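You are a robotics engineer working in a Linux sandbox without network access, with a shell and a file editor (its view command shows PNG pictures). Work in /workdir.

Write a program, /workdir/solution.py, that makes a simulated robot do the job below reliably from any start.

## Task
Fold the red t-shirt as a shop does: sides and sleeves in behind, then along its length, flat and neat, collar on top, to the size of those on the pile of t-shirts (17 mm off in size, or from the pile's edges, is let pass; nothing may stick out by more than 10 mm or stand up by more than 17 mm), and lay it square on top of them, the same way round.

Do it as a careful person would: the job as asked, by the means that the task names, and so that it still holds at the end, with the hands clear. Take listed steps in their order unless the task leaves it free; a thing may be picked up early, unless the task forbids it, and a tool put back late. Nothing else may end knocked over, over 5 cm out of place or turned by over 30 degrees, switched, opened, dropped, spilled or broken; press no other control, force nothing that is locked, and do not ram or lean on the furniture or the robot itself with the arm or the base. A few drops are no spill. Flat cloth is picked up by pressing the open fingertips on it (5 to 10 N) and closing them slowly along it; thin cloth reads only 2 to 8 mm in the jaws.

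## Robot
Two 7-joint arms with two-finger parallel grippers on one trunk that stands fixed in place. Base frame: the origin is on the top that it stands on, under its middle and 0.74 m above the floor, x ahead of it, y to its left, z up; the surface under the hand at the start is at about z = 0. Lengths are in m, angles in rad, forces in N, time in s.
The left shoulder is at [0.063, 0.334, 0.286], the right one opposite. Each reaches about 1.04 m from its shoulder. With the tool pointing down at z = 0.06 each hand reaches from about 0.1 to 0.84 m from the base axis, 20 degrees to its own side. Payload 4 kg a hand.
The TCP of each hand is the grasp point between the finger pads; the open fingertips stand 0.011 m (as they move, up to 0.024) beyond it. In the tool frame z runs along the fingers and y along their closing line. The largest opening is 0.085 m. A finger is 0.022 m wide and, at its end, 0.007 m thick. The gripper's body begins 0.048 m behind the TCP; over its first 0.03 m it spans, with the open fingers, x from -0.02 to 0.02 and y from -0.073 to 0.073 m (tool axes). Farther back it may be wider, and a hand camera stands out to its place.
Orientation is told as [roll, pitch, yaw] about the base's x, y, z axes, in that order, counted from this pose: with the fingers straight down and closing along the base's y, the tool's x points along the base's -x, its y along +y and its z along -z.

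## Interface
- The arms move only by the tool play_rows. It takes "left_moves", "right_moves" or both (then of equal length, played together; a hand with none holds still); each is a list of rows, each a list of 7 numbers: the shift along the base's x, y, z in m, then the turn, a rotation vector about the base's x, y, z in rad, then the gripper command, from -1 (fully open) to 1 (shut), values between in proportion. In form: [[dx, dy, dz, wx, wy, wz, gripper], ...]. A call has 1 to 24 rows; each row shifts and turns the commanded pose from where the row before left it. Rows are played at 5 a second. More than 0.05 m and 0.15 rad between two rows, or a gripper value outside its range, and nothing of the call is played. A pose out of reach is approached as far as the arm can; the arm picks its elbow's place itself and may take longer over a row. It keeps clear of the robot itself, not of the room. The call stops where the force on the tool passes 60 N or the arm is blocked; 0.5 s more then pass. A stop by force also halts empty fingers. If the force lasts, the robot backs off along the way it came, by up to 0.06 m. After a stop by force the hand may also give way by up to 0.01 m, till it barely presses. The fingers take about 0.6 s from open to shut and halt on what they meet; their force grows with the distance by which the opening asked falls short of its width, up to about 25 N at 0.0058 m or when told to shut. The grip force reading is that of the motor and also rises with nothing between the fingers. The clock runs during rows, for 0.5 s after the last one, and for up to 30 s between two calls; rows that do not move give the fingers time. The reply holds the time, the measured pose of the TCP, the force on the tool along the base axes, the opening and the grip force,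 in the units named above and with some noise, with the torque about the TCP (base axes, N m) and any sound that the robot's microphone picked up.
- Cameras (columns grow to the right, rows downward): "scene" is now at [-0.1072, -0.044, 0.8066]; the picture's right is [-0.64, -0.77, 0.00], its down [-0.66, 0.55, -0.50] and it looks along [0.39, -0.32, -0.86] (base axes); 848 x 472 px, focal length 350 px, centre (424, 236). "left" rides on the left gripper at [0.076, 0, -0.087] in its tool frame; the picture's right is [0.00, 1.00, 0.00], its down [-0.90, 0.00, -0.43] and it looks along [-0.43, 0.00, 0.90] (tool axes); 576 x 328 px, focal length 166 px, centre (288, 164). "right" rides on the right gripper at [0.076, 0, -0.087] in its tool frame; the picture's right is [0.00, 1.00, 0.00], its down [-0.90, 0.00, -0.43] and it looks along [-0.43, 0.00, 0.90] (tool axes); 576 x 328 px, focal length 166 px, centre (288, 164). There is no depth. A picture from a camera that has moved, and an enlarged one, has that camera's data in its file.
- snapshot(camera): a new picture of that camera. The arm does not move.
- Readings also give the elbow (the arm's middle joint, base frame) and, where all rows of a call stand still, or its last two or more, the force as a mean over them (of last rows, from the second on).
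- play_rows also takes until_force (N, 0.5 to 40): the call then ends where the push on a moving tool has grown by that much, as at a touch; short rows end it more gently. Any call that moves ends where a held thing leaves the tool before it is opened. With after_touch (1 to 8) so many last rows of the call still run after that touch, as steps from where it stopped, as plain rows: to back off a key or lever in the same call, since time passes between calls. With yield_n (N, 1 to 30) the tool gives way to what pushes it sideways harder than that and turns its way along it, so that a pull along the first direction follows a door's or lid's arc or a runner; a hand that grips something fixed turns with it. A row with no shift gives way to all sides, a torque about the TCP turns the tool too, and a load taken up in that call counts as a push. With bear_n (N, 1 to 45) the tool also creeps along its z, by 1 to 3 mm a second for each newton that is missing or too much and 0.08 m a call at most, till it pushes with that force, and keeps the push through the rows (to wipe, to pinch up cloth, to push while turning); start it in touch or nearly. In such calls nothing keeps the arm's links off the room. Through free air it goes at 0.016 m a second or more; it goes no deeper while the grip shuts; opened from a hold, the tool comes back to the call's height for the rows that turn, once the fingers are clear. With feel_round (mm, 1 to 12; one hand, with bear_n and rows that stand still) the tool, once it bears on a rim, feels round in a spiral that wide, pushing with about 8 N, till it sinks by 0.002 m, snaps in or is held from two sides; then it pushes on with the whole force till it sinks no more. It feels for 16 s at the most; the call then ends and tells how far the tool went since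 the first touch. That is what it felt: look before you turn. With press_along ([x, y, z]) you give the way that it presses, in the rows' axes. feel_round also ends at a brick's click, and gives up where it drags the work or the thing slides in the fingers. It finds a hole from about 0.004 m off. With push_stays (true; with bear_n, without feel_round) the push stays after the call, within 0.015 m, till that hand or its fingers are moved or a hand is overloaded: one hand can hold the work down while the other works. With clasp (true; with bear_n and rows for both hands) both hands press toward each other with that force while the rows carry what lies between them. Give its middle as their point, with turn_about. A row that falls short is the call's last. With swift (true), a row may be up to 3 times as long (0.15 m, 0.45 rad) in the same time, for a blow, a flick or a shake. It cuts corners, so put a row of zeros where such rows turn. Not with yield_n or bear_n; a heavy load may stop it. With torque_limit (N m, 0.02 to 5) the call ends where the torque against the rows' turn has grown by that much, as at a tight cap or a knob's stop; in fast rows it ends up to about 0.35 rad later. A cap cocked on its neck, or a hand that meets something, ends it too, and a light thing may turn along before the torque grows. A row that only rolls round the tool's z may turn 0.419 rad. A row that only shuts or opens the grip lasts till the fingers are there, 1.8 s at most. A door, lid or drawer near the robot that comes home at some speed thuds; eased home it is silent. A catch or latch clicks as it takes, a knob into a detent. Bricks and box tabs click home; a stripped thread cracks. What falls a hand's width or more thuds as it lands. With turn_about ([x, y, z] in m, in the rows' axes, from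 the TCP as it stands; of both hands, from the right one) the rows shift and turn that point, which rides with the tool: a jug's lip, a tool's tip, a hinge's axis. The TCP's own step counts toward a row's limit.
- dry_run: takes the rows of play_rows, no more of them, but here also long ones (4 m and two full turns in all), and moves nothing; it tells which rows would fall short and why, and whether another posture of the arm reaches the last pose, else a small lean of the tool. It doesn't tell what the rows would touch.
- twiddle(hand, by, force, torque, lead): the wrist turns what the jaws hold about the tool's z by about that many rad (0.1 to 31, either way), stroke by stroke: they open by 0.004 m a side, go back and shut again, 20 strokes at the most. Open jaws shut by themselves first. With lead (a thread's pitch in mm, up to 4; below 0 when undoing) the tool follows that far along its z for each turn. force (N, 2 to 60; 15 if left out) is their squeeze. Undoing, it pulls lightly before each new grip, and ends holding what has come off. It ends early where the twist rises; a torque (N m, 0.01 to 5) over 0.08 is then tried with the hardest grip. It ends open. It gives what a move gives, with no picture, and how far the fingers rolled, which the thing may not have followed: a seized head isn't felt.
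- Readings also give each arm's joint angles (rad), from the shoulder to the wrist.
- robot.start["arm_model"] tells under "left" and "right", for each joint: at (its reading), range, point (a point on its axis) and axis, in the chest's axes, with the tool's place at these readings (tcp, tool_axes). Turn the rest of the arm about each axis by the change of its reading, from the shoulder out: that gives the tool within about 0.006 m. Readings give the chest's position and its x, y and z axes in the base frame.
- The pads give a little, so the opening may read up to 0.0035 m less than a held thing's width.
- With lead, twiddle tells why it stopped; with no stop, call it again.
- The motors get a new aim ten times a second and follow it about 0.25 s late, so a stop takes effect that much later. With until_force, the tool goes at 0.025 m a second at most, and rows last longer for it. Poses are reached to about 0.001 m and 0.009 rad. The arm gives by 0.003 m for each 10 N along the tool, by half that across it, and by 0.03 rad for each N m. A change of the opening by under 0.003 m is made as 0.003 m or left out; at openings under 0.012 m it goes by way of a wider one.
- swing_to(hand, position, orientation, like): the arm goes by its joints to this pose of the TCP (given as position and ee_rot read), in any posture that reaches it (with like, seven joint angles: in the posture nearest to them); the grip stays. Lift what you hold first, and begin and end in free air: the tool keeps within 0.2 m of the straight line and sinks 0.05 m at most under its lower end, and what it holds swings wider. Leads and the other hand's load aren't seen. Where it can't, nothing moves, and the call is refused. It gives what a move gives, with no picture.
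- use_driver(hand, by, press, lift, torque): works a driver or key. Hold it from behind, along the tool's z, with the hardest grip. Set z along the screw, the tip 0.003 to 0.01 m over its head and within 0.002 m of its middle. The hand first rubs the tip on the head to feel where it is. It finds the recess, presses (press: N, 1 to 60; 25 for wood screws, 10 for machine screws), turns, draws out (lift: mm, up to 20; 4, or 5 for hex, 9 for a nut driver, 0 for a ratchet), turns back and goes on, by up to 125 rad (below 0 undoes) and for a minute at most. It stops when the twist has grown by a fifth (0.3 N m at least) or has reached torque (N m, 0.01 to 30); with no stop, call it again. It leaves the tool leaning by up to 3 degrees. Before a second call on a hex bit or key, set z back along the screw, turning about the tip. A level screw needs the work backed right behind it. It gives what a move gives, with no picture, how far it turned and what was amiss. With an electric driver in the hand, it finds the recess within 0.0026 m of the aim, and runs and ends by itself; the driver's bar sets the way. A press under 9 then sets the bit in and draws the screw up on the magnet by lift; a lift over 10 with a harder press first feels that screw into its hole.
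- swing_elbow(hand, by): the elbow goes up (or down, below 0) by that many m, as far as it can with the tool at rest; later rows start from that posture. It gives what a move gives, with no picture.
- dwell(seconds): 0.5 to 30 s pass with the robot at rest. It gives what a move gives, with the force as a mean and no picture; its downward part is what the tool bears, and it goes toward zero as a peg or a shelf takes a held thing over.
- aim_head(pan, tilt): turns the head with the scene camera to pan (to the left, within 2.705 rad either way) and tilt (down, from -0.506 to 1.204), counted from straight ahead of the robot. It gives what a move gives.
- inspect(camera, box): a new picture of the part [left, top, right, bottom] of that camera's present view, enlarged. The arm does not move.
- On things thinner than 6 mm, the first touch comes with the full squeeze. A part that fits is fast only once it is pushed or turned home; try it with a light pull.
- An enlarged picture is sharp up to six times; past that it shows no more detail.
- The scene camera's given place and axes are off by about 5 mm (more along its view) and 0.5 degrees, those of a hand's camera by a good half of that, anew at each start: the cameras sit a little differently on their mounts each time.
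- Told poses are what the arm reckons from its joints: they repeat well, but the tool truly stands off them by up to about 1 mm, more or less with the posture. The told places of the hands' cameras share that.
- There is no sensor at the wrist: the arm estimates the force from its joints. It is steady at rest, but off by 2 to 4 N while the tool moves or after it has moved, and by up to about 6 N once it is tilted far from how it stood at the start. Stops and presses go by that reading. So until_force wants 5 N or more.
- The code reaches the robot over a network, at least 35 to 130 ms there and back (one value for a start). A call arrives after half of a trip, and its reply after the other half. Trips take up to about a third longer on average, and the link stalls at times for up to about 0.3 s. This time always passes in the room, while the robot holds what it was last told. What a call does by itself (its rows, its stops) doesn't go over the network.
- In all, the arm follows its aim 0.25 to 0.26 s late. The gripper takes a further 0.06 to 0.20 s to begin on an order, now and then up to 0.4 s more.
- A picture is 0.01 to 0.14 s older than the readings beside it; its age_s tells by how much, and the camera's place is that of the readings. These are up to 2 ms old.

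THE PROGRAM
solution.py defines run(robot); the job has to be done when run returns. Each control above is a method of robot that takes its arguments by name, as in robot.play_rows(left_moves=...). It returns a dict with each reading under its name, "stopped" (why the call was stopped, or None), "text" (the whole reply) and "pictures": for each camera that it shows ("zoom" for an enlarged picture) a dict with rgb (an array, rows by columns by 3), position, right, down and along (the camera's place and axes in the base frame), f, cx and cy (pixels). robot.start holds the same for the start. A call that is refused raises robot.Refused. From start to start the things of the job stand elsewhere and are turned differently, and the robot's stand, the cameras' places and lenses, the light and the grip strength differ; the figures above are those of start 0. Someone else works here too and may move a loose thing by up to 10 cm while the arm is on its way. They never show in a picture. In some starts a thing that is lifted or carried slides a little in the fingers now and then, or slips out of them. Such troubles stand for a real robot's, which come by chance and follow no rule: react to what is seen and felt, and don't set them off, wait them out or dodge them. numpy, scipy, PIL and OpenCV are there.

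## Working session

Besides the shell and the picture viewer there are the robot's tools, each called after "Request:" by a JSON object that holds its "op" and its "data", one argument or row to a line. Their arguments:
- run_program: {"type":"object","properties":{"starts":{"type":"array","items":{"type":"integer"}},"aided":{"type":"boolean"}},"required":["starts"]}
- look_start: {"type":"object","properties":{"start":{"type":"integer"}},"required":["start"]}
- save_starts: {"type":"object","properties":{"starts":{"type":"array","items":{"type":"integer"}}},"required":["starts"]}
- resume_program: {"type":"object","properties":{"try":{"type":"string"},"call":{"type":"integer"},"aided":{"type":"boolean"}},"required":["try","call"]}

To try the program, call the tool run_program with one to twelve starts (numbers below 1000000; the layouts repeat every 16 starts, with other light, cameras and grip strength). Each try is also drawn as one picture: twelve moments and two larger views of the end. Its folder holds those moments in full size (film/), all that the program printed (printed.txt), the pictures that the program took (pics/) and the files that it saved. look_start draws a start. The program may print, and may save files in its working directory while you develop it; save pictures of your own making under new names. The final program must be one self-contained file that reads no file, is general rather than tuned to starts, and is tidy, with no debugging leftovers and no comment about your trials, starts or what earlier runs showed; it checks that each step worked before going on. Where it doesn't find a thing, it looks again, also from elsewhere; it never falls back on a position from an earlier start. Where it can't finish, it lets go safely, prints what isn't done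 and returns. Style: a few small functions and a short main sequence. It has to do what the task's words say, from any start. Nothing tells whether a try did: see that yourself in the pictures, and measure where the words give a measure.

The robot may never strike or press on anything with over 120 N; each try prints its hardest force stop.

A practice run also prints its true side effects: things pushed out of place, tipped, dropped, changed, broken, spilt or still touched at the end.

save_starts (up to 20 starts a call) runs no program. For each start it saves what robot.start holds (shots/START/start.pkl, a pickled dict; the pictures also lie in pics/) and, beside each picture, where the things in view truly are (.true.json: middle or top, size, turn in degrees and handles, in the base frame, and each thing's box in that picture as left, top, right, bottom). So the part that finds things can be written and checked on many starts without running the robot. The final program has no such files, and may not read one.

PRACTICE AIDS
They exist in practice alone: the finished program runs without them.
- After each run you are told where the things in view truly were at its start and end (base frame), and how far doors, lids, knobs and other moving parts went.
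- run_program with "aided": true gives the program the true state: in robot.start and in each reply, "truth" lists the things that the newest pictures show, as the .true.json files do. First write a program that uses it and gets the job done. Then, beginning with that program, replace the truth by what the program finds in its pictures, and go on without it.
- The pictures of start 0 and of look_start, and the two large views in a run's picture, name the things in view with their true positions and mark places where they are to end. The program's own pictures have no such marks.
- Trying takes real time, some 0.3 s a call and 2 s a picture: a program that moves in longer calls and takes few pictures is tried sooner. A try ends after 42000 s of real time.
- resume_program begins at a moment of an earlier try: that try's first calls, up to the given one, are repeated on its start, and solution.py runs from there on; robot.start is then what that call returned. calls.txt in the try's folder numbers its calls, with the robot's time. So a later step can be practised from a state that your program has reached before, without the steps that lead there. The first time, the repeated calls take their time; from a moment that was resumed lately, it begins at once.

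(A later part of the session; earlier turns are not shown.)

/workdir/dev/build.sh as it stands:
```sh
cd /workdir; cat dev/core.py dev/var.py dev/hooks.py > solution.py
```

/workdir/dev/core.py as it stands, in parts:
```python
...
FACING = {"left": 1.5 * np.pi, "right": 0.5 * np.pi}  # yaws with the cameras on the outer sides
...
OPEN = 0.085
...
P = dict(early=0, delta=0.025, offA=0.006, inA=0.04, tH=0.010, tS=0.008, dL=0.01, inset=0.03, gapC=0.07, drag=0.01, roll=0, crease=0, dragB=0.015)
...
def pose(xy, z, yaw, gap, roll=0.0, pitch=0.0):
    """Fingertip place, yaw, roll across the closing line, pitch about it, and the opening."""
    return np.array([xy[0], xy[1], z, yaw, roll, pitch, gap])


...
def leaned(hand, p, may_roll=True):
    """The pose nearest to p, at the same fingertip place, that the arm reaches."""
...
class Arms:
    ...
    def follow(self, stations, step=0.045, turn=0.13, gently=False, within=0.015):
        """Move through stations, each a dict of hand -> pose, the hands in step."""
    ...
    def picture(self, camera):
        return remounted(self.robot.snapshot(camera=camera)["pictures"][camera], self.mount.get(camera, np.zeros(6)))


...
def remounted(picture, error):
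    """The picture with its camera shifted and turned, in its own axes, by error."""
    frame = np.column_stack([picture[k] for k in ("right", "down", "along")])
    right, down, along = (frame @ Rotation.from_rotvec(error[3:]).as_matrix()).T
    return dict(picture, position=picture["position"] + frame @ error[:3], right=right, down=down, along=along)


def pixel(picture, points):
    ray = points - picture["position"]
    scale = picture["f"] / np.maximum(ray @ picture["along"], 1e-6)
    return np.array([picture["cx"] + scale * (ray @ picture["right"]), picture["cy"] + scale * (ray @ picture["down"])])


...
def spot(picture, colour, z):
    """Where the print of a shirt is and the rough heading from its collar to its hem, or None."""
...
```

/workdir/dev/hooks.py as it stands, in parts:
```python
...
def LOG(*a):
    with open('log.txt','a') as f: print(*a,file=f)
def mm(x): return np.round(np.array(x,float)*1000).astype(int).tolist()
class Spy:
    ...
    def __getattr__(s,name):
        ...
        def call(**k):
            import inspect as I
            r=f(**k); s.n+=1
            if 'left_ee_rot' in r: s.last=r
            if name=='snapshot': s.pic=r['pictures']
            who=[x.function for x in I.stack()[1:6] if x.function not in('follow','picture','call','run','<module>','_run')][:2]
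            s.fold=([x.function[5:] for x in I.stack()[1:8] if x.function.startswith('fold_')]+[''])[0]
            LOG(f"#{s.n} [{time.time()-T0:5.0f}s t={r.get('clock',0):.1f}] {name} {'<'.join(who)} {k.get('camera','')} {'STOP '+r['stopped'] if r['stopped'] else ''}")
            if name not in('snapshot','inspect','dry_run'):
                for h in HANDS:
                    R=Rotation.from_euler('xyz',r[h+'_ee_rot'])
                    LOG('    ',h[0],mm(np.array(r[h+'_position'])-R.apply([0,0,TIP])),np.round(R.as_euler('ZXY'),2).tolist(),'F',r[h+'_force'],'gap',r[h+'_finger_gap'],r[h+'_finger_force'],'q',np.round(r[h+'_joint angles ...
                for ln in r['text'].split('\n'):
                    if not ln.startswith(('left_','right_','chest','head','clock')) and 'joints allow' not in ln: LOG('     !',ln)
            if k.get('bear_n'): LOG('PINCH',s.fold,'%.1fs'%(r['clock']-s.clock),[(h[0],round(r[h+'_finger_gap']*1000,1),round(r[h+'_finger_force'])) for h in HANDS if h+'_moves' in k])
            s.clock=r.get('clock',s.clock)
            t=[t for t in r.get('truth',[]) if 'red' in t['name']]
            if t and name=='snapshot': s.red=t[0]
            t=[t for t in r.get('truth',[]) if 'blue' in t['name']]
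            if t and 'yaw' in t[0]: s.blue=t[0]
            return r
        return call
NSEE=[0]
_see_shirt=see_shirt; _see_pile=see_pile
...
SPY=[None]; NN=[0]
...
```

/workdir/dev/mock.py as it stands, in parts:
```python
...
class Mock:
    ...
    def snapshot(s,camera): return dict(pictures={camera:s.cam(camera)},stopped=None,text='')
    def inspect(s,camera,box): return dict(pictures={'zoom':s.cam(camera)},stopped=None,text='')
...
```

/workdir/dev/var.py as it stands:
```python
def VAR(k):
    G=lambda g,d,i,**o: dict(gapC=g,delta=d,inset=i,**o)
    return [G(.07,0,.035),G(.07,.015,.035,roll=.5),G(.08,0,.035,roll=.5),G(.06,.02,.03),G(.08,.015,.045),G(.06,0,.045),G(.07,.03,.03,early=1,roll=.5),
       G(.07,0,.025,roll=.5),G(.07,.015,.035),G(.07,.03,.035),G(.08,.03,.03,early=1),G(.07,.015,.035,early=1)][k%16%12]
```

```bash
cd /workdir; python3 - <<'E'
s=open('dev/hooks_016.py').read()
head=s[:s.index('NSEE=[0]')]
head=head.replace("s.fold=([x.function[5:] for x in I.stack()[1:8] if x.function.startswith('fold_')]+[''])[0]","s.fold=([x.function[5:] for x in I.stack()[1:10] if x.function.startswith('fold_')][-1:]+[''])[0]")
head=head.replace("not in('follow','picture','call','run','<module>','_run')","not in('follow','play','picture','call','run','<module>','_run','<genexpr>','<listcomp>')")
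tail='''
NSEE=[0]; NP=[0]; SPY=[None]; NN=[0]
_measure=measure
def measure(picture,thing):
    m=_measure(picture,thing)
    if m is None: LOG('MEASURE none',thing.colour.__name__); return m
    if thing.colour is blueness:
        t=SPY[0].blue; tr=[mm([(m.origin-t['centre'][:2])@m.u,(m.origin-t['centre'][:2])@m.n]),round(float(np.degrees(m.angle)+90-t['yaw']),1)] if t else ''
        LOG('PILE',tr,mm(m.origin),'%.1f'%(np.degrees(m.angle)+90),'size',mm([m.width,m.length,m.z])); return m
    NSEE[0]+=1
    idx=[np.argmin(abs(m.ticks-s)) for s in np.linspace(m.collar+0.045,m.end-0.012,6)]
    LOG('SHIRT',mm(m.origin),'%.1f'%np.degrees(m.angle),'s',mm([m.collar,m.end]),'L',mm(np.nan_to_num(m.left[idx])),'R',mm(np.nan_to_num(m.right[idx])))
    t=SPY[0].red
    if t:
        c=np.array(t['own_corners']); neck=np.array(t['neck'][:2]); loc=[mm([(p[:2]-m.origin)@m.u,(p[:2]-m.origin)@m.n,p[2]]) for p in c]
        LOG('TRUE',loc,'neck',mm([(neck-m.origin)@m.u,(neck-m.origin)@m.n]),'top',t['top_z'])
    cv2.imwrite(f'shirt{NSEE[0]}.png',np.clip(m.rgb[::-1,::-1,::-1]*220,0,255).astype('u1'))
    return m
_fit=fit_mount
def fit_mount(views,z,sure):
    f=_fit(views,z,sure)
    LOG('MOUNT',len(views),[mm(o-views[0][1]) for _,o in views],f and (np.round(f[0]*1000,1).tolist(),mm(f[1]),np.round([np.abs(pixel(remounted(p,f[0]),f[1])-pixel(p,np.r_[o,z])).max() for p,o in views],2).tolist()))
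    return f
_in_place=in_place
def in_place(arms,thing):
    r=[]
    for c in('right','left','scene'):
        f=spot(arms.picture(c),thing.colour,thing.z); r.append(f and mm(np.linalg.norm(f.origin-thing.star)))
    LOG('INPLACE',thing.colour.__name__,r)
    return _in_place(arms,thing)
_look_at_packet=look_at_packet
def look_at_packet(arms,pile):
    m=_look_at_packet(arms,pile); robot=SPY[0]; NP[0]+=1; t,b=robot.red,robot.blue
    if m is None: LOG('END none'); return m
    at=lambda e,x: np.nan_to_num(e[np.argmin(abs(m.ticks-x))]); xs=(-.085,-.06,-.02,.02,.06,.095)
    LOG('END',NP[0],'box',mm([np.nanmin(m.near),np.nanmax(m.far),np.nanmin(m.right),np.nanmax(m.left)]),'W',mm(np.nanmax(m.left)-np.nanmin(m.right)),'L',mm([at(m.left,x) for x in xs]),'R',mm([at(m.right,x) for x in xs]))
    c=pile.origin; u,n=pile.u,pile.n
    if t:
        f=lambda q: mm([(np.array(q[:2])-c)@u,(np.array(q[:2])-c)@n])
        LOG('END   corners',sorted(f(q) for q in t['corners']),'own',[f(q) for q in t['own_corners']],'neck',f(t['neck']),'top',t['top_z'],'pile',b and f(b['centre']))
    p=remounted(zoom_at(robot,'left',np.r_[c,0.06],0.22),arms.mount['left'])
    g=np.arange(-.16,.16,.0008); xy=c+g[:,None,None]*u+g[None,:,None]*n
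    im=cv2.remap(p['rgb'],*(pixel(p,np.dstack([xy,np.full(xy.shape[:2],.055)]))-.5).astype('f4'),1)[::-1,::-1,::-1].copy()
    cv2.rectangle(im,(200-118,200-143),(200+118,200+143),(255,255,0),1); cv2.imwrite(f'end{NP[0]}.png',im)
    return m
_run=run
def zoom_at(robot,cam,point,r):
    p=robot.pic[cam]; H,W=p['rgb'].shape[:2]
    d=np.array(point)-p['position']; z=d@p['along']; a=p['cx']+p['f']*(d@p['right'])/z; b=p['cy']+p['f']*(d@p['down'])/z; r=r*p['f']/z
    return robot.inspect(camera=cam,box=[int(max(0,a-r)),int(max(0,b-r*.8)),int(min(W,a+r)),int(min(H,b+r*.8))])['pictures']['zoom']
def note(arms,label,snap=False):
    robot=arms.robot
    if snap: robot.red=None; robot.snapshot(camera='left')
    LOG('NOTE',label,snap and robot.red and robot.red['top_z'])
def stereo(arms,pile):
    import pickle
    robot=arms.robot; c=pile.origin; out=[]
    for s,t in((0.06,-0.056),(-0.06,-0.056),(0,-0.11)):
        arms.follow([{'left':leaned('left',pose(pile.place(s,t),0.27,pile.angle+FACING['left'],OPEN))}],within=1)
        robot.snapshot(camera='left'); out.append(remounted(zoom_at(robot,'left',np.r_[c,0.06],0.16),arms.mount['left']))
    pickle.dump(dict(pics=out,c=c,angle=pile.angle),open(f'stereo{NP[0]}.pkl','wb'))
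def final_views(robot,arms,pile):
    arms.follow([{'left':pose([0.4,0.45],0.3,arms.at('left')[3],OPEN),'right':pose([0.4,-0.4],0.3,arms.at('right')[3],OPEN)}],within=1)
    robot.snapshot(camera='scene'); cv2.imwrite('side.png',zoom_at(robot,'scene',np.r_[pile.origin,0.05],0.2)['rgb'][...,::-1])
def run(robot):
    k=int(os.getcwd().split('start')[-1].split('_')[0]); P.update(VAR(k)); P.update(dict(inset=.11) if 'mock' in os.getcwd() else {}); LOG('VARIANT',k,k%16,VAR(k))
    spy=SPY[0]=Spy(robot)
    try:
        arms,shirt,pile=_run(spy)
        final_views(spy,arms,pile)
    except Exception as e:
        LOG(traceback.format_exc()); print('EXC',e)
'''
open('dev/hooks.py','w').write(head+tail)
open('dev/var.py','w').write('''def VAR(k):
    return {12:{},13:dict(crease=1),14:dict(inA=.12),15:dict(crease=1,delta=.01),8:{},5:dict(roll=.5),0:dict(crease=1),
            1:dict(delta=.01,inset=.025),2:dict(inA=.12,delta=.01,inset=.025),3:dict(delta=.035,inset=.025),11:dict(crease=1,roll=.5),6:dict(delta=.035,inset=.025,roll=.5)}.get(k%16,{})
''')
m=open('dev/mock.py').read()
open('dev/mock.py','w').write(m)
E
bash dev/build.sh; python3 dev/mock.py 5 8 9 12; grep -hE "^(MOUNT|PILE|SHIRT|INPL|NOTE|END|Trace|.*Error)" /tmp/mock_start{5,8}/log.txt | cut -c1-200; tail -5 /tmp/mock_start12/log.txt
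```

```text
5 done t=95
8 done t=92
9 done t=89
12 done t=95
MOUNT 4 [[0, 0], [0, -9], [14, -11], [17, -3]] ([0.0, 0.1, -0.0, -0.1, 0.1, 0.2], [567, 153, 5], [0.07, 0.07, 0.05, 0.05])
MOUNT 4 [[0, 0], [0, 0], [0, 0], [0, 0]] ([-0.0, -0.0, 0.0, 0.1, -0.0, 0.0], [354, -286, 5], [0.01, 0.01, 0.01, 0.01])
SHIRT [354, -286] -9.1 s [-173, 281] L [151, 257, 207, 167, 167, 167] R [-153, -257, -209, -167, -167, -167]
PILE  [506, 135] 109.5 size [187, 238, 5]
SHIRT [354, -287] -9.1 s [-173, 281] L [153, 257, 207, 167, 167, 167] R [-155, -257, -207, -167, -167, -167]
PILE  [506, 134] 109.4 size [187, 238, 5]
NOTE back 0.040 flap 0.152 False
INPLACE redness [None, None, 0]
SHIRT [354, -286] -9.4 s [-173, 281] L [153, 255, 169, 169, 169, 167] R [-153, -257, -209, -167, -167, -165]
PILE  [506, 134] 109.4 size [187, 238, 5]
INPLACE redness [None, None, 0]
SHIRT [354, -286] -9.1 s [-173, 281] L [153, 257, 207, 167, 167, 167] R [-155, -257, -209, -167, -167, -167]
PILE  [506, 134] 109.4 size [187, 238, 5]
INPLACE redness [0, 0, 0]
INPLACE blueness [0, 0, 0]
END none
NOTE pat 0.090 0.070 None
NOTE pat 0.020 0.070 None
NOTE pat -0.040 0.070 None
NOTE pat -0.025 0.035 None
END none
MOUNT 4 [[0, 0], [6, -6], [18, 2], [13, 10]] ([-0.0, 0.0, -0.0, -0.1, 0.0, -0.1], [241, 259, 5], [0.03, 0.02, 0.01, 0.01])
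MOUNT 4 [[0, 0], [0, 0], [0, 0], [0, 0]] ([-0.0, 0.0, 0.0, -0.0, -0.0, 0.1], [332, -202, 5], [0.01, 0.01, 0.01, 0.01])
SHIRT [332, -202] 38.5 s [-173, 287] L [161, 259, 173, 173, 173, 171] R [-157, -263, -169, -169, -169, -169]
PILE  [199, 213] 140.2 size [194, 242, 5]
SHIRT [332, -202] 38.5 s [-175, 287] L [157, 259, 171, 173, 173, 171] R [-149, -265, -169, -169, -169, -169]
PILE  [200, 213] 139.8 size [194, 242, 5]
NOTE back 0.040 flap 0.153 False
INPLACE redness [None, 0, 0]
SHIRT [332, -202] 38.5 s [-173, 287] L [161, 259, 171, 173, 173, 171] R [-157, -263, -169, -169, -169, -169]
PILE  [199, 212] 140.1 size [194, 242, 5]
INPLACE redness [None, 0, 0]
SHIRT [332, -202] 38.6 s [-173, 287] L [161, 259, 171, 173, 173, 171] R [-157, -263, -169, -169, -169, -169]
PILE  [200, 212] 139.9 size [194, 242, 5]
INPLACE redness [0, 0, 0]
INPLACE blueness [0, 0, 0]
END none
NOTE pat 0.090 0.070 None
NOTE pat 0.020 0.070 None
NOTE pat -0.040 0.070 None
NOTE pat -0.025 0.035 None
END none
     l [400, 450, 300] [-1.12, -0.0, 0.0] F [0.0, 0.0, 0.0] gap 0.085 7.0 q [0.7, 0.5, -0.3, 1.4, 0.1, 1.3, 2.1]
     r [400, -400, 300] [2.02, -0.0, 0.0] F [0.0, 0.0, 0.0] gap 0.085 7.0 q [-0.3, 0.4, 0.5, 1.6, -0.2, 1.2, -2.4]
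     ! 
#95 [    6s t=0.0] snapshot final_views scene 
#96 [    6s t=0.0] inspect zoom_at<final_views scene 
```

```bash
cd /workdir; bash dev/build.sh; python3 -m py_compile solution.py && echo ok; cat dev/var.py
```

```text
ok
def VAR(k):
    return {12:{},13:dict(crease=1),14:dict(inA=.12),15:dict(crease=1,delta=.01),8:{},5:dict(roll=.5),0:dict(crease=1),
            1:dict(delta=.01,inset=.025),2:dict(inA=.12,delta=.01,inset=.025),3:dict(delta=.035,inset=.025),11:dict(crease=1,roll=.5),6:dict(delta=.035,inset=.025,roll=.5)}.get(k%16,{})
```

Request:
{"op": "run_program", "data": {
  "starts": [208,209,210,211,213,214,216,219,220,221,222,223],
  "aided": true
}}

```text
start 208: the program ran to its end; ended at 152 s after 114 calls; force stops 0; side effects: none; picture: runs/019_start208/film.png
truly, at the start (base frame, m): red t-shirt middle [0.347, -0.293, 0.002], its own corners (two of the hem, then the upper outer ends) [[0.567, -0.474, 0.002], [0.589, -0.142, 0.002], [0.249, -0.033, 0.003], [0.216, -0.537, 0.003]], the middle of its top edge [0.144, -0.279, 0.002], 100% lying open; folded blue t-shirt middle [0.461, 0.163, 0.031], turned 63.0 degrees; folded green t-shirt middle [0.452, 0.159, 0.01], turned 60.0 degrees
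truly, at the end (base frame, m): red t-shirt middle [0.468, 0.157, 0.055], its own corners (two of the hem, then the upper outer ends) [[0.405, 0.155, 0.044], [0.398, 0.188, 0.048], [0.396, 0.131, 0.047], [0.441, 0.229, 0.061]], the middle of its top edge [0.361, 0.214, 0.043], 28% lying open; label feeder middle [0.389, 0.63, 0.038], turned 90.0 degrees; folded blue t-shirt middle [0.461, 0.163, 0.031], turned 63.0 degrees; folded green t-shirt middle [0.452, 0.159, 0.01], turned 60.0 degrees

start 209: the program ran to its end; ended at 113 s after 84 calls; force stops 0; side effects: none; picture: runs/019_start209/film.png
truly, at the start (base frame, m): red t-shirt middle [0.339, -0.294, 0.002], its own corners (two of the hem, then the upper outer ends) [[0.578, -0.449, 0.002], [0.562, -0.117, 0.002], [0.212, -0.048, 0.003], [0.238, -0.552, 0.002]], the middle of its top edge [0.136, -0.304, 0.002], 100% lying open; folded blue t-shirt middle [0.414, 0.156, 0.031], turned 83.0 degrees; folded green t-shirt middle [0.404, 0.16, 0.01], turned 80.0 degrees; white wash basket middle [0.07, -0.73, 0.033], turned 90.0 degrees
truly, at the end (base frame, m): red t-shirt middle [0.421, 0.157, 0.053], its own corners (two of the hem, then the upper outer ends) [[0.336, 0.14, 0.048], [0.336, 0.192, 0.051], [0.349, 0.129, 0.055], [0.359, 0.193, 0.061]], the middle of its top edge [0.31, 0.178, 0.043], 29% lying open; folded blue t-shirt middle [0.414, 0.156, 0.031], turned 83.0 degrees; folded green t-shirt middle [0.404, 0.16, 0.01], turned 80.0 degrees; succulent middle [-0.035, 0.21, 0.053], turned -70.0 degrees
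EXC a move was stopped: stopped in row 2 (left hand): the arm was blocked (hand on the other arm); the commanded pose is now the measured one

start 210: the program ran to its end; ended at 139 s after 99 calls; force stops 0; side effects: none; picture: runs/019_start210/film.png
truly, at the start (base frame, m): red t-shirt middle [0.345, -0.289, 0.002], its own corners (two of the hem, then the upper outer ends) [[0.589, -0.435, 0.002], [0.562, -0.103, 0.002], [0.21, -0.047, 0.003], [0.252, -0.55, 0.003]], the middle of its top edge [0.143, -0.306, 0.002], 100% lying open; folded blue t-shirt middle [0.335, 0.178, 0.031], turned 119.0 degrees; folded green t-shirt middle [0.329, 0.174, 0.01], turned 117.0 degrees
truly, at the end (base frame, m): red t-shirt middle [0.341, 0.186, 0.054], its own corners (two of the hem, then the upper outer ends) [[0.3, 0.092, 0.046], [0.256, 0.193, 0.05], [0.295, 0.132, 0.047], [0.274, 0.183, 0.06]], the middle of its top edge [0.233, 0.131, 0.042], 30% lying open; label feeder middle [0.389, 0.63, 0.038], turned 90.0 degrees; folded blue t-shirt middle [0.335, 0.178, 0.031], turned 119.0 degrees; folded green t-shirt middle [0.329, 0.174, 0.01], turned 117.0 degrees; green tea box middle [0.49, 0.754, 0.022], turned 93.0 degrees

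start 211: the program ran to its end; ended at 140 s after 100 calls; force stops 0; side effects: none; picture: runs/019_start211/film.png
truly, at the start (base frame, m): red t-shirt middle [0.351, -0.307, 0.002], its own corners (two of the hem, then the upper outer ends) [[0.569, -0.49, 0.002], [0.594, -0.158, 0.002], [0.256, -0.046, 0.003], [0.217, -0.549, 0.003]], the middle of its top edge [0.149, -0.291, 0.002], 100% lying open; folded blue t-shirt middle [0.486, 0.166, 0.031], turned 99.0 degrees; folded green t-shirt middle [0.475, 0.155, 0.01], turned 96.0 degrees
truly, at the end (base frame, m): red t-shirt middle [0.495, 0.166, 0.054], its own corners (two of the hem, then the upper outer ends) [[0.45, 0.112, 0.05], [0.41, 0.184, 0.044], [0.459, 0.111, 0.056], [0.439, 0.186, 0.06]], the middle of its top edge [0.376, 0.151, 0.043], 29% lying open; label feeder middle [0.389, 0.63, 0.038], turned 90.0 degrees; folded blue t-shirt middle [0.486, 0.166, 0.031], turned 99.0 degrees; folded green t-shirt middle [0.475, 0.155, 0.01], turned 96.0 degrees

start 213: the program ran to its end; ended at 42 s after 26 calls; force stops 0; side effects: child tee is still touched; picture: runs/019_start213/film.png
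truly, at the start (base frame, m): red t-shirt middle [0.404, -0.284, 0.002], its own corners (two of the hem, then the upper outer ends) [[0.606, -0.485, 0.002], [0.659, -0.156, 0.002], [0.331, -0.017, 0.003], [0.251, -0.515, 0.003]], the middle of its top edge [0.204, -0.252, 0.002], 100% lying open; folded blue t-shirt middle [0.491, 0.138, 0.031], turned 109.0 degrees; folded green t-shirt middle [0.482, 0.128, 0.01], turned 107.0 degrees
truly, at the end (base frame, m): red t-shirt middle [0.414, -0.216, 0.007], its own corners (two of the hem, then the upper outer ends) [[0.626, -0.378, 0.002], [0.649, -0.199, 0.001], [0.31, -0.21, 0.001], [0.27, -0.414, 0.002]], the middle of its top edge [0.223, -0.153, 0.002], 74% lying open; folded green t-shirt middle [0.482, 0.128, 0.01], turned 107.0 degrees; folded blue t-shirt middle [0.491, 0.138, 0.031], turned 109.0 degrees; succulent middle [0.015, 0.21, 0.053], turned -70.0 degrees
EXC a hand could not reach its place

start 214: the program ran to its end; ended at 124 s after 84 calls; force stops 0; side effects: none; picture: runs/019_start214/film.png
truly, at the start (base frame, m): red t-shirt middle [0.335, -0.296, 0.002], its own corners (two of the hem, then the upper outer ends) [[0.578, -0.444, 0.002], [0.553, -0.112, 0.002], [0.202, -0.053, 0.003], [0.239, -0.556, 0.003]], the middle of its top edge [0.133, -0.311, 0.002], 100% lying open; folded blue t-shirt middle [0.368, 0.201, 0.031], turned 120.0 degrees; folded green t-shirt middle [0.362, 0.196, 0.01], turned 118.0 degrees
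truly, at the end (base frame, m): red t-shirt middle [0.374, 0.206, 0.054], its own corners (two of the hem, then the upper outer ends) [[0.359, 0.112, 0.046], [0.296, 0.173, 0.05], [0.348, 0.151, 0.047], [0.299, 0.192, 0.057]], the middle of its top edge [0.263, 0.157, 0.043], 29% lying open; folded blue t-shirt middle [0.368, 0.201, 0.031], turned 120.0 degrees; folded green t-shirt middle [0.362, 0.196, 0.01], turned 118.0 degrees; succulent middle [-0.035, 0.21, 0.053], turned -70.0 degrees; label feeder middle [0.389, 0.63, 0.038], turned 90.0 degrees
EXC a move was stopped: stopped in row 2 (left hand): the arm was blocked (hand on the other arm); the commanded pose is now the measured one

start 216: the program ran to its end; ended at 131 s after 101 calls; force stops 0; side effects: none; picture: runs/019_start216/film.png
truly, at the start (base frame, m): red t-shirt middle [0.355, -0.166, 0.002], its own corners (two of the hem, then the upper outer ends) [[0.64, -0.148, 0.002], [0.429, 0.11, 0.002], [0.107, -0.043, 0.003], [0.426, -0.433, 0.003]], the middle of its top edge [0.198, -0.294, 0.002], 100% lying open; folded blue t-shirt middle [0.179, 0.203, 0.031], turned 140.0 degrees; folded green t-shirt middle [0.176, 0.189, 0.01], turned 138.0 degrees; white wash basket middle [0.495, -0.679, 0.033], turned 135.0 degrees
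truly, at the end (base frame, m): red t-shirt middle [0.181, 0.203, 0.054], its own corners (two of the hem, then the upper outer ends) [[0.172, 0.097, 0.05], [0.122, 0.156, 0.048], [0.173, 0.17, 0.047], [0.12, 0.181, 0.062]], the middle of its top edge [0.102, 0.116, 0.043], 29% lying open; white wash basket middle [0.495, -0.679, 0.033], turned 135.0 degrees; folded blue t-shirt middle [0.179, 0.203, 0.031], turned 140.0 degrees

start 219: the program ran to its end; ended at 117 s after 76 calls; force stops 0; side effects: child tee is still touched; picture: runs/019_start219/film.png
truly, at the start (base frame, m): red t-shirt middle [0.367, -0.323, 0.002], its own corners (two of the hem, then the upper outer ends) [[0.563, -0.53, 0.002], [0.625, -0.202, 0.002], [0.301, -0.054, 0.003], [0.207, -0.549, 0.003]], the middle of its top edge [0.168, -0.285, 0.002], 100% lying open; folded blue t-shirt middle [0.485, 0.136, 0.031], turned 90.0 degrees; folded green t-shirt middle [0.475, 0.134, 0.01], turned 87.0 degrees
truly, at the end (base frame, m): red t-shirt middle [0.379, 0.046, 0.191], its own corners (two of the hem, then the upper outer ends) [[0.391, -0.019, 0.097], [0.392, 0.078, 0.085], [0.386, -0.004, 0.14], [0.375, 0.084, 0.16]], the middle of its top edge [0.353, 0.053, 0.074], 9% lying open; folded blue t-shirt middle [0.485, 0.136, 0.031], turned 90.0 degrees; folded green t-shirt middle [0.475, 0.134, 0.01], turned 87.0 degrees
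EXC a hand could not reach its place

start 220: the program ran to its end; ended at 146 s after 100 calls; force stops 0; side effects: none; picture: runs/019_start220/film.png
truly, at the start (base frame, m): red t-shirt middle [0.35, -0.293, 0.002], its own corners (two of the hem, then the upper outer ends) [[0.592, -0.444, 0.002], [0.57, -0.112, 0.002], [0.219, -0.049, 0.003], [0.252, -0.553, 0.003]], the middle of its top edge [0.147, -0.307, 0.002], 100% lying open; folded blue t-shirt middle [0.31, 0.196, 0.031], turned 115.0 degrees; folded green t-shirt middle [0.302, 0.19, 0.01], turned 113.0 degrees
truly, at the end (base frame, m): red t-shirt middle [0.313, 0.198, 0.055], its own corners (two of the hem, then the upper outer ends) [[0.262, 0.128, 0.046], [0.242, 0.171, 0.047], [0.282, 0.14, 0.054], [0.247, 0.223, 0.057]], the middle of its top edge [0.203, 0.154, 0.042], 28% lying open; label feeder middle [0.389, 0.63, 0.038], turned 90.0 degrees; folded blue t-shirt middle [0.31, 0.196, 0.031], turned 115.0 degrees; folded green t-shirt middle [0.302, 0.19, 0.01], turned 113.0 degrees; lavender soap middle [0.407, 0.754, 0.013], turned 87.0 degrees; green tea box middle [0.49, 0.754, 0.022], turned 93.0 degrees; fudge box middle [0.325, 0.754, 0.016], turned 86.0 degrees

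start 221: the program ran to its end; ended at 151 s after 115 calls; force stops 0; side effects: none; picture: runs/019_start221/film.png
truly, at the start (base frame, m): red t-shirt middle [0.348, -0.299, 0.002], its own corners (two of the hem, then the upper outer ends) [[0.589, -0.451, 0.002], [0.568, -0.119, 0.002], [0.218, -0.055, 0.003], [0.249, -0.558, 0.003]], the middle of its top edge [0.145, -0.312, 0.002], 100% lying open; folded blue t-shirt middle [0.344, 0.191, 0.031], turned 91.0 degrees; folded green t-shirt middle [0.334, 0.187, 0.01], turned 89.0 degrees
truly, at the end (base frame, m): red t-shirt middle [0.36, 0.188, 0.054], its own corners (two of the hem, then the upper outer ends) [[0.283, 0.118, 0.046], [0.288, 0.214, 0.052], [0.32, 0.125, 0.05], [0.313, 0.228, 0.055]], the middle of its top edge [0.24, 0.19, 0.043], 28% lying open; label feeder middle [0.389, 0.63, 0.038], turned 90.0 degrees; folded blue t-shirt middle [0.344, 0.191, 0.031], turned 91.0 degrees; folded green t-shirt middle [0.334, 0.187, 0.01], turned 89.0 degrees

start 222: the program ran to its end; ended at 52 s after 36 calls; force stops 0; side effects: none; picture: runs/019_start222/film.png
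truly, at the start (base frame, m): red t-shirt middle [0.367, -0.315, 0.002], its own corners (two of the hem, then the upper outer ends) [[0.588, -0.495, 0.002], [0.608, -0.162, 0.002], [0.267, -0.056, 0.003], [0.237, -0.56, 0.003]], the middle of its top edge [0.164, -0.303, 0.002], 100% lying open; white wash basket middle [0.07, -0.73, 0.033], turned 90.0 degrees
truly, at the end (base frame, m): red t-shirt middle [0.368, -0.265, 0.004], its own corners (two of the hem, then the upper outer ends) [[0.592, -0.405, 0.002], [0.599, -0.239, 0.001], [0.25, -0.298, 0.003], [0.241, -0.472, 0.002]], the middle of its top edge [0.17, -0.215, 0.002], 76% lying open
EXC a hand could not reach its place

start 223: the program ran to its end; ended at 41 s after 28 calls; force stops 0; side effects: child tee is still touched; picture: runs/019_start223/film.png
truly, at the start (base frame, m): red t-shirt middle [0.362, -0.275, 0.002], its own corners (two of the hem, then the upper outer ends) [[0.566, -0.474, 0.002], [0.616, -0.145, 0.002], [0.286, -0.009, 0.003], [0.211, -0.507, 0.003]], the middle of its top edge [0.161, -0.245, 0.002], 100% lying open; folded blue t-shirt middle [0.332, 0.177, 0.031], turned 76.0 degrees; folded green t-shirt middle [0.323, 0.177, 0.01], turned 74.0 degrees
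truly, at the end (base frame, m): red t-shirt middle [0.375, -0.206, 0.008], its own corners (two of the hem, then the upper outer ends) [[0.591, -0.361, 0.002], [0.608, -0.184, 0.002], [0.265, -0.196, 0.001], [0.236, -0.409, 0.003]], the middle of its top edge [0.182, -0.148, 0.003], 74% lying open; folded green t-shirt middle [0.323, 0.177, 0.01], turned 74.0 degrees; folded blue t-shirt middle [0.332, 0.177, 0.031], turned 76.0 degrees; succulent middle [-0.035, 0.21, 0.053], turned -70.0 degrees
EXC a hand could not reach its place
```

```bash
cd /workdir; for s in 213 222 223 219 209; do echo == $s; grep -n "Traceback" -B14 runs/019_start$s/log.txt | cut -c1-250 | tail -15 | head -14; done
```

```text
== 213
43-#22 [   41s t=0.0] snapshot in_place<pinch scene 
44-INPLACE redness [3, None, None]
45-#23 [   42s t=0.0] snapshot in_place<in_place right 
46-#24 [   54s t=28.0] play_rows pinch<fold_side  
47-     l [619, -236, 11] [2.99, -0.0, 0.3] F [-0.8, 0.8, 0.7] gap 0.04 0.2 q [1.0, 1.4, 0.7, 0.4, -0.5, 1.2, -0.6]
48-     r [261, -180, 8] [2.99, 0.0, 0.0] F [-0.4, 0.8, 1.0] gap 0.0404 0.0 q [3.1, -0.7, 2.2, 2.5, 1.4, 0.6, -2.2]
49-#25 [  372s t=36.0] play_rows pinch<fold_side  
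50-     l [620, -240, 5] [2.98, 0.01, 0.31] F [-1.9, 1.3, 10.3] gap 0.004 13.1 q [1.0, 1.4, 0.7, 0.4, -0.5, 1.2, -0.6]
51-     r [262, -180, 2] [2.98, 0.0, 0.01] F [0.3, -0.6, 10.4] gap 0.0036 16.4 q [3.1, -0.8, 2.2, 2.5, 1.4, 0.6, -2.2]
52-PINCH left_side 8.0s [('l', 4.0, 13), ('r', 3.6, 16)]
53-#26 [  585s t=41.8] play_rows carry<fold_side  
54-     l [632, -151, 23] [2.99, -0.01, 0.3] F [0.3, 0.3, 1.9] gap 0.004 12.0 q [1.0, 1.2, 0.5, 0.9, -0.4, 1.0, -0.5]
55-     r [274, -99, 30] [2.98, -0.01, -0.01] F [0.1, 0.6, 0.6] gap 0.0032 16.2 q [3.1, -1.2, 1.6, 2.3, 1.3, 1.3, -2.3]
56-     ! right hand out of reach, approached as far as the arm can: row 17 (row 17: joint 1 at its end (1 is at the shoulder); short by 0.003 m and 0.0 rad)
== 222
68-#32 [  658s t=0.0] snapshot look left 
69-PILE [[0, -1], 0.4] [317, 188] 65.4 size [178, 218, 33]
70-#33 [  660s t=45.6] play_rows look  
71-     l [317, 188, 270] [3.08, 0.01, -0.0] F [0.1, -0.4, -0.3] gap 0.0849 0.0 q [1.2, -0.0, 0.7, 1.9, 0.0, 1.2, -0.4]
72-     r [398, -229, 410] [3.08, 0.0, -0.01] F [1.7, -0.3, 1.0] gap 0.0853 0.1 q [-0.4, 0.2, -0.9, 1.3, 0.1, 1.7, -0.5]
73-#34 [  661s t=0.0] snapshot look right 
74-SHIRT [324, -225] -3.6 s [-165, 279] L [81, 81, 83, 83, 81, 83] R [-155, -251, -163, -163, -161, -159]
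75-TRUE [[278, -163, 2], [275, 3, 1], [-70, -77, 3], [-68, -252, 2]] neck [-155, 1] top 0.018
76-#35 [  662s t=0.0] snapshot look left 
77-PILE [[1, -1], 0.4] [317, 188] 65.4 size [178, 218, 33]
78-#36 [  669s t=52.1] play_rows pinch<fold_side  
79-     l [528, -235, 130] [3.08, 0.01, 0.51] F [-1.7, 0.0, 2.0] gap 0.0459 0.1 q [1.0, 0.9, -0.1, 1.0, 0.6, 1.0, -1.3]
80-     r [236, -296, 145] [3.08, -0.0, -0.27] F [1.9, -0.2, -1.2] gap 0.0465 0.1 q [-0.6, 0.2, -0.8, 2.3, 0.1, 1.0, -0.3]
81-     ! left hand out of reach, approached as far as the arm can: row 12 (row 12: the arm would meet the other arm; short by 0.021 m and 0.017 rad)
== 223
46-#24 [   45s t=0.0] snapshot in_place<in_place left 
47-#25 [   46s t=0.0] snapshot in_place<in_place scene 
48-NOTE MOVED False
49-#26 [   57s t=28.3] play_rows pinch<fold_side  
50-     l [583, -226, 9] [2.99, -0.0, 0.18] F [0.6, 0.8, -0.7] gap 0.04 0.0 q [0.9, 1.3, 0.3, 0.4, -0.2, 1.3, -0.7]
51-     r [212, -172, 9] [2.99, 0.0, -0.16] F [1.6, -2.3, 3.3] gap 0.0396 0.1 q [3.1, -0.7, 2.2, 2.5, 1.1, 0.5, -1.9]
52-#27 [  369s t=36.3] play_rows pinch<fold_side  
53-     l [584, -229, 4] [2.99, 0.01, 0.18] F [-0.3, 0.7, 10.3] gap 0.0043 10.4 q [0.9, 1.3, 0.3, 0.4, -0.2, 1.3, -0.7]
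54-     r [212, -171, 4] [2.99, -0.0, -0.16] F [1.1, -2.0, 10.1] gap 0.0032 12.0 q [3.1, -0.8, 2.2, 2.5, 1.2, 0.5, -2.0]
55-PINCH left_side 8.0s [('l', 4.3, 10), ('r', 3.2, 12)]
56-#28 [  533s t=40.9] play_rows carry<fold_side  
57-     l [595, -134, 22] [3.0, -0.01, 0.18] F [0.8, 0.6, 0.6] gap 0.004 9.6 q [0.9, 1.1, 0.3, 0.9, -0.2, 1.0, -0.5]
58-     r [226, -89, 39] [2.99, -0.0, -0.16] F [0.9, -1.5, 3.7] gap 0.0032 11.9 q [3.1, -1.1, 1.7, 2.3, 1.2, 1.1, -2.2]
59-     ! right hand out of reach, approached as far as the arm can: row 18 (row 18: joint 1 at its end (1 is at the shoulder); short by 0.011 m and 0.0 rad)
== 219
168-#73 [ 1379s t=100.2] play_rows pinch<fold_onto_pile  
169-     l [423, -126, 6] [-1.74, 0.0, -0.08] F [-1.1, -0.5, -0.4] gap 0.0708 0.1 q [0.9, 0.9, 0.2, 1.4, -0.3, 0.8, -2.1]
170-     r [404, -243, 6] [1.41, 0.0, -0.08] F [0.8, 0.2, 0.6] gap 0.0708 0.0 q [2.8, -0.7, 2.5, 2.2, 0.9, 0.5, -2.7]
171-#74 [ 1835s t=109.2] play_rows pinch<fold_onto_pile  
172-     l [424, -129, 5] [-1.73, 0.01, -0.09] F [-1.1, -1.1, 10.0] gap 0.0085 13.2 q [0.9, 0.9, 0.2, 1.4, -0.3, 0.8, -2.1]
173-     r [405, -242, 4] [1.42, -0.0, -0.08] F [0.2, 1.6, 10.0] gap 0.0087 14.6 q [2.8, -0.7, 2.5, 2.2, 0.9, 0.5, -2.7]
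174-PINCH onto_pile 9.0s [('l', 8.5, 13), ('r', 8.7, 15)]
175-#75 [ 2014s t=113.7] play_rows carry<fold_onto_pile  
176-     l [418, -136, 259] [-1.73, -0.0, -0.07] F [-1.7, -0.5, -0.1] gap 0.0085 12.6 q [1.0, 0.7, 0.2, 1.0, -0.2, 1.5, -2.2]
177-     r [403, -230, 263] [1.41, 0.0, -0.08] F [0.0, 0.2, -1.4] gap 0.008 13.8 q [2.2, -0.3, 1.8, 1.8, 0.3, 1.2, -2.3]
178-#76 [ 2117s t=116.7] play_rows carry<fold_onto_pile  
179-     l [382, 96, 266] [-1.61, -0.01, -0.08] F [0.3, -0.1, -1.7] gap 0.0085 11.8 q [0.8, 0.2, 0.3, 1.7, -0.1, 1.2, -2.0]
180-     r [378, -1, 267] [1.52, -0.0, -0.08] F [1.0, 0.0, -1.2] gap 0.008 13.0 q [3.1, -0.7, 1.6, 1.6, 0.7, 1.5, -3.1]
181-     ! right hand out of reach, approached as far as the arm can: row 11 (row 11: joint 1, 7 at its end (1 is at the shoulder); short by 0.004 m and 0.0 rad)
== 209
182-     r [367, 91, 103] [1.45, 0.0, -0.09] F [-1.9, 0.6, -0.3] gap 0.0495 0.1 q [0.7, 0.7, -0.3, 1.6, 0.2, 0.9, -2.8]
183-#81 [ 2133s t=0.0] snapshot note<pat left 
184-NOTE pat -0.040 0.070 0.073
185-#82 [ 2134s t=110.7] play_rows pat  
186-     l [395, 199, 101] [-1.68, -0.0, -0.12] F [0.3, 13.2, -3.5] gap 0.0495 0.0 q [0.9, 0.5, 0.9, 2.1, -0.7, 0.9, -1.0]
187-     r [388, 119, 101] [1.46, 0.0, -0.12] F [-1.7, -12.6, 1.4] gap 0.0495 0.1 q [0.7, 0.7, -0.3, 1.5, 0.2, 0.9, -2.7]
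188-#83 [ 2167s t=112.1] play_rows pat  
189-     l [395, 197, 53] [-1.68, 0.0, -0.13] F [1.2, 23.7, -3.4] gap 0.05 0.4 q [0.8, 0.6, 0.8, 2.2, -0.9, 0.7, -0.9]
190-     r [388, 120, 53] [1.46, 0.0, -0.13] F [-2.5, -23.7, 4.9] gap 0.05 0.3 q [0.7, 0.8, -0.3, 1.6, 0.2, 0.7, -2.7]
191-#84 [ 2194s t=113.2] play_rows pat  STOP stopped in row 2 (left hand): the arm was blocked (hand on the other arm); the commanded pose is now the measured one
192-     l [395, 196, 77] [-1.68, 0.0, -0.14] F [-1.0, 0.9, 0.5] gap 0.0495 0.0 q [0.9, 0.5, 0.8, 2.1, -0.8, 0.8, -1.0]
193-     r [388, 120, 79] [1.45, -0.0, -0.14] F [0.3, -1.8, -0.1] gap 0.0495 0.1 q [0.7, 0.7, -0.3, 1.5, 0.2, 0.8, -2.7]
194-     ! stops so far: 1
195-     ! stopped in row 2 (left hand): the arm was blocked (hand on the other arm); the commanded pose is now the measured one
```

```bash
cd /workdir; grep -hE "^(MOUNT)" runs/019_start*/log.txt | sed 's/, /,/g' | cut -c1-170; for s in 208 209 210 211 214 216 220 221 219; do echo == $s; grep -hE "^(TRUE|SHIRT|PILE)" runs/019_start$s/log.txt | sed 's/, /,/g' | awk '/^SHIRT/{a=$0} /^TRUE/{b=$0} /^PILE/{n++; L[n]=a"  "b; P=$0} END{print L[1]; print L[n-2]; print L[n]; print P}' | cut -c1-220; done
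```

```text
MOUNT 4 [[0,0],[1,0],[-3,2],[-4,2]] ([0.6,-1.4,-0.7,2.1,1.4,-2.3],[508,137,39],[0.13,0.16,0.13,0.16])
MOUNT 4 [[0,0],[0,-1],[1,4],[2,5]] ([1.1,0.4,-0.4,-0.6,2.0,1.5],[300,-290,5],[0.05,0.09,0.08,0.12])
MOUNT 4 [[0,0],[0,0],[-3,6],[-4,6]] ([2.1,-1.0,-0.4,1.4,3.4,-1.2],[468,148,40],[0.03,0.05,0.16,0.18])
MOUNT 4 [[0,0],[0,0],[-5,-7],[-5,-7]] ([-1.7,-1.3,-0.2,2.7,-3.2,-1.2],[292,-296,5],[0.05,0.1,0.07,0.09])
MOUNT 4 [[0,0],[0,1],[4,3],[4,1]] ([0.2,1.9,0.9,-2.9,0.3,0.5],[383,203,46],[0.03,0.02,0.08,0.08])
MOUNT 4 [[0,0],[0,0],[-4,-2],[-4,-1]] ([-0.3,-0.8,-0.4,1.8,-0.9,0.3],[298,-292,5],[0.08,0.05,0.08,0.07])
MOUNT 4 [[0,0],[0,-2],[-4,2],[-4,3]] ([0.9,-2.0,-0.9,3.0,1.2,0.8],[541,171,35],[0.07,0.08,0.03,0.03])
MOUNT 4 [[0,0],[1,-1],[1,-2],[0,-2]] ([-0.5,0.2,-0.2,-0.2,-0.4,-1.7],[305,-303,5],[0.1,0.1,0.16,0.15])
MOUNT 4 [[0,0],[0,-4],[6,-7],[7,-3]] ([-0.6,0.1,-0.0,-0.1,-1.1,0.3],[543,153,25],[0.04,0.05,0.09,0.1])
MOUNT 4 [[0,0],[0,-1],[-5,-2],[-5,-2]] ([-0.6,-0.9,-0.6,2.2,-1.2,-0.3],[357,-277,5],[0.1,0.08,0.08,0.04])
MOUNT 4 [[0,0],[1,1],[7,1],[6,0]] ([-0.0,2.1,1.0,-3.1,0.4,-2.4],[416,228,42],[0.24,0.2,0.08,0.03])
MOUNT 4 [[0,0],[0,0],[5,0],[6,-1]] ([-0.3,1.1,0.8,-2.7,-0.6,0.2],[289,-298,5],[0.01,0.05,0.15,0.16])
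MOUNT 4 [[0,0],[0,-1],[1,7],[2,7]] ([1.6,1.5,0.7,-2.4,1.8,2.9],[216,243,38],[0.18,0.22,0.1,0.07])
MOUNT 4 [[0,0],[0,0],[-3,0],[-3,0]] ([0.5,-0.6,-0.1,1.3,1.2,-0.2],[320,-194,5],[0.04,0.06,0.03,0.05])
MOUNT 4 [[0,0],[1,1],[11,0],[10,-1]] ([0.3,3.3,1.6,-5.1,0.8,-1.8],[538,133,43],[0.21,0.13,0.09,0.06])
MOUNT 4 [[0,0],[0,0],[-2,-5],[-2,-4]] ([-1.1,-0.3,-0.2,0.7,-2.3,-0.2],[321,-314,5],[0.05,0.04,0.06,0.03])
MOUNT 4 [[0,0],[0,-1],[3,0],[3,0]] ([0.1,0.5,0.3,-0.8,0.4,-0.6],[360,218,38],[0.07,0.06,0.03,0.03])
MOUNT 4 [[0,0],[0,1],[5,3],[4,2]] ([0.4,0.8,1.1,-2.2,1.0,-0.4],[303,-296,5],[0.1,0.09,0.19,0.17])
MOUNT 4 [[0,0],[0,-2],[0,-3],[-1,0]] ([-0.0,-1.2,-0.6,1.9,-0.2,-0.2],[399,190,32],[0.02,0.02,0.07,0.07])
MOUNT 4 [[0,0],[0,0],[0,-2],[0,-2]] ([-0.4,0.0,-0.3,0.1,-0.9,0.1],[301,-302,5],[0.06,0.05,0.08,0.07])
MOUNT 4 [[0,0],[0,-2],[-5,-6],[-5,-4]] ([-1.4,-2.5,-1.2,3.8,-1.9,-0.8],[365,164,33],[0.07,0.1,0.06,0.03])
MOUNT 4 [[0,0],[0,0],[5,-3],[5,-3]] ([-0.5,1.1,0.3,-2.5,-1.2,-0.0],[321,-311,5],[0.01,0.05,0.01,0.04])
MOUNT 4 [[0,0],[0,-2],[8,1],[8,3]] ([1.3,1.4,0.7,-2.2,2.1,-0.7],[384,162,35],[0.09,0.05,0.08,0.05])
MOUNT 4 [[0,0],[0,1],[8,-2],[9,-3]] ([-0.3,1.8,1.1,-4.2,-0.8,0.2],[315,-267,5],[0.11,0.12,0.08,0.11])
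== 208
SHIRT [300,-290] -3.5 s [-167,277] L [151,251,165,165,165,165] R [-153,-251,-165,-165,-165,-165]  TRUE [[277,-168,2],[279,165,2],[-67,253,3],[-69,-252,3]] neck [-157,1] top 0.008
SHIRT [307,-125] -4.5 s [-161,277] L [79,81,81,81,81,81] R [-161,-249,-165,-165,-163,-163]  TRUE [[281,-162,2],[276,2,1],[-65,-75,1],[-66,-251,2]] neck [-150,2] top 0.019
SHIRT [304,-144] -3.6 s [-159,279] L [83,81,79,79,79,77] R [-93,-93,-91,-89,-89,-89]  TRUE [[276,-25,2],[277,-1,2],[-70,-78,1],[-67,46,5]] neck [-150,-1] top 0.025
PILE [[0,-1],0.7] [461,162] 63.7 size [180,220,39]
== 209
SHIRT [292,-296] 2.5 s [-169,279] L [153,253,167,167,167,167] R [-151,-253,-165,-165,-165,-165]  TRUE [[279,-165,2],[278,168,2],[-69,252,3],[-65,-253,2]] neck [-156,-1] top 0.009
SHIRT [282,-126] 1.5 s [-165,279] L [81,81,83,83,81,81] R [-159,-251,-167,-167,-165,-165]  TRUE [[280,-164,2],[277,2,1],[-66,-80,1],[-65,-253,2]] neck [-151,0] top 0.02
SHIRT [281,-141] 1.9 s [-165,279] L [79,81,79,79,81,79] R [-97,-91,-89,-89,-89,-87]  TRUE [[277,-24,2],[277,6,1],[-68,-80,1],[-74,41,5]] neck [-150,-5] top 0.027
PILE [[1,0],0.5] [415,156] 83.5 size [179,218,40]
== 210
SHIRT [299,-293] 4.9 s [-171,279] L [149,255,165,165,165,163] R [-153,-253,-167,-167,-167,-167]  TRUE [[277,-167,2],[279,166,2],[-67,252,3],[-68,-252,3]] neck [-156,0] top 0.008
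SHIRT [289,-205] 4.8 s [-163,281] L [79,79,79,77,77,77] R [-159,-249,-167,-167,-167,-165]  TRUE [[279,-163,13],[276,-1,1],[-67,-77,1],[-66,-251,4]] neck [-150,-9] top 0.02
SHIRT [286,-223] 5.9 s [-159,283] L [83,81,81,81,81,79] R [-99,-95,-95,-95,-93,-97]  TRUE [[281,-46,2],[277,8,2],[-63,-75,1],[-62,38,5]] neck [-147,-4] top 0.023
PILE [[0,1],0.7] [335,179] 119.7 size [181,222,46]
== 211
SHIRT [305,-303] -5.0 s [-167,277] L [155,249,165,165,165,165] R [-153,-251,-165,-165,-165,-165]  TRUE [[279,-163,2],[275,170,2],[-72,252,3],[-67,-253,3]] neck [-157,-2] top 0.009
SHIRT [318,-139] -4.9 s [-161,279] L [81,81,81,81,81,79] R [-159,-247,-165,-165,-165,-165]  TRUE [[280,-163,2],[276,4,2],[-54,-53,1],[-67,-252,3]] neck [-152,-2] top 0.021
SHIRT [309,-159] -3.4 s [-157,279] L [81,79,81,81,81,77] R [-91,-91,-91,-93,-91,-91]  TRUE [[280,-29,2],[278,12,2],[-45,-52,1],[-68,16,6]] neck [-149,0] top 0.026
PILE [[1,-1],0.8] [488,165] 99.8 size [180,222,35]
== 214
SHIRT [289,-299] 4.5 s [-167,279] L [157,251,167,167,167,167] R [-157,-253,-167,-165,-167,-165]  TRUE [[277,-167,2],[278,166,2],[-67,252,3],[-69,-252,3]] neck [-156,0] top 0.008
SHIRT [270,-131] 4.3 s [-163,283] L [79,79,81,81,81,79] R [-157,-249,-165,-165,-165,-165]  TRUE [[281,-166,2],[280,1,1],[-56,-64,1],[-67,-250,2]] neck [-148,1] top 0.021
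SHIRT [270,-154] 5.1 s [-161,283] L [83,81,81,83,83,83] R [-91,-87,-85,-87,-87,-89]  TRUE [[278,-24,2],[280,16,1],[-54,-67,1],[-72,19,8]] neck [-148,3] top 0.027
PILE [[0,1],1.3] [368,202] 121.3 size [179,220,42]
== 216
SHIRT [320,-194] 39.1 s [-165,277] L [157,251,165,165,165,165] R [-157,-249,-165,-165,-165,-165]  TRUE [[277,-165,2],[276,168,2],[-70,252,3],[-68,-252,3]] neck [-158,0] top 0.011
SHIRT [213,-67] 39.2 s [-161,279] L [81,81,81,81,79,79] R [-157,-247,-165,-165,-165,-165]  TRUE [[279,-164,2],[277,2,1],[-53,-51,1],[-67,-251,3]] neck [-151,-2] top 0.021
SHIRT [224,-85] 40.5 s [-157,281] L [87,87,87,85,83,81] R [-93,-93,-93,-93,-91,-89]  TRUE [[279,-33,10],[278,17,2],[-49,-38,1],[-66,23,8]] neck [-147,2] top 0.026
PILE [[1,0],0.8] [180,203] 140.8 size [179,218,38]
== 220
SHIRT [303,-296] 3.7 s [-169,279] L [157,253,167,167,167,167] R [-155,-253,-167,-167,-167,-167]  TRUE [[279,-166,2],[278,166,2],[-68,252,3],[-68,-253,3]] neck [-156,-1] top 0.008
SHIRT [291,-128] 3.8 s [-167,279] L [83,83,81,81,79,77] R [-155,-253,-169,-169,-167,-167]  TRUE [[279,-165,12],[273,-4,1],[-72,-77,1],[-67,-254,4]] neck [-152,-10] top 0.019
SHIRT [287,-147] 4.7 s [-163,281] L [81,79,81,81,83,79] R [-93,-93,-93,-93,-93,-97]  TRUE [[280,-46,2],[276,7,2],[-68,-83,1],[-63,33,4]] neck [-147,-6] top 0.025
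PILE [[0,0],1.3] [310,196] 116.3 size [181,222,38]
== 221
SHIRT [302,-302] 3.8 s [-167,277] L [153,251,165,165,165,165] R [-153,-249,-165,-165,-165,-165]  TRUE [[277,-168,2],[278,165,2],[-67,252,3],[-69,-252,3]] neck [-157,0] top 0.008
SHIRT [292,-145] 4.6 s [-163,277] L [83,83,83,83,81,79] R [-159,-251,-165,-165,-163,-161]  TRUE [[280,-163,2],[274,0,1],[-67,-70,2],[-66,-252,3]] neck [-152,-4] top 0.02
SHIRT [290,-161] 5.4 s [-161,279] L [79,79,79,79,79,79] R [-93,-91,-89,-89,-91,-91]  TRUE [[282,-35,2],[276,-2,2],[-64,-82,1],[-66,24,5]] neck [-149,-4] top 0.023
PILE [[2,-1],1.3] [346,190] 92.3 size [182,222,32]
== 219
SHIRT [322,-314] -10.8 s [-169,279] L [153,251,167,167,167,167] R [-151,-253,-165,-165,-165,-165]  TRUE [[277,-167,2],[277,167,2],[-69,252,3],[-69,-252,3]] neck [-157,0] top 0.009
SHIRT [351,-151] -10.8 s [-165,279] L [81,83,83,83,81,81] R [-155,-253,-167,-165,-165,-163]  TRUE [[280,-162,12],[274,-1,1],[-60,-63,1],[-65,-253,4]] neck [-152,-8] top 0.02
SHIRT [345,-167] -9.3 s [-163,279] L [81,79,81,83,83,81] R [-97,-95,-93,-95,-95,-93]  TRUE [[278,-42,2],[274,3,2],[-58,-70,1],[-60,28,5]] neck [-150,-4] top 0.021
PILE [[0,0],0.2] [485,136] 90.2 size [182,222,43]
```

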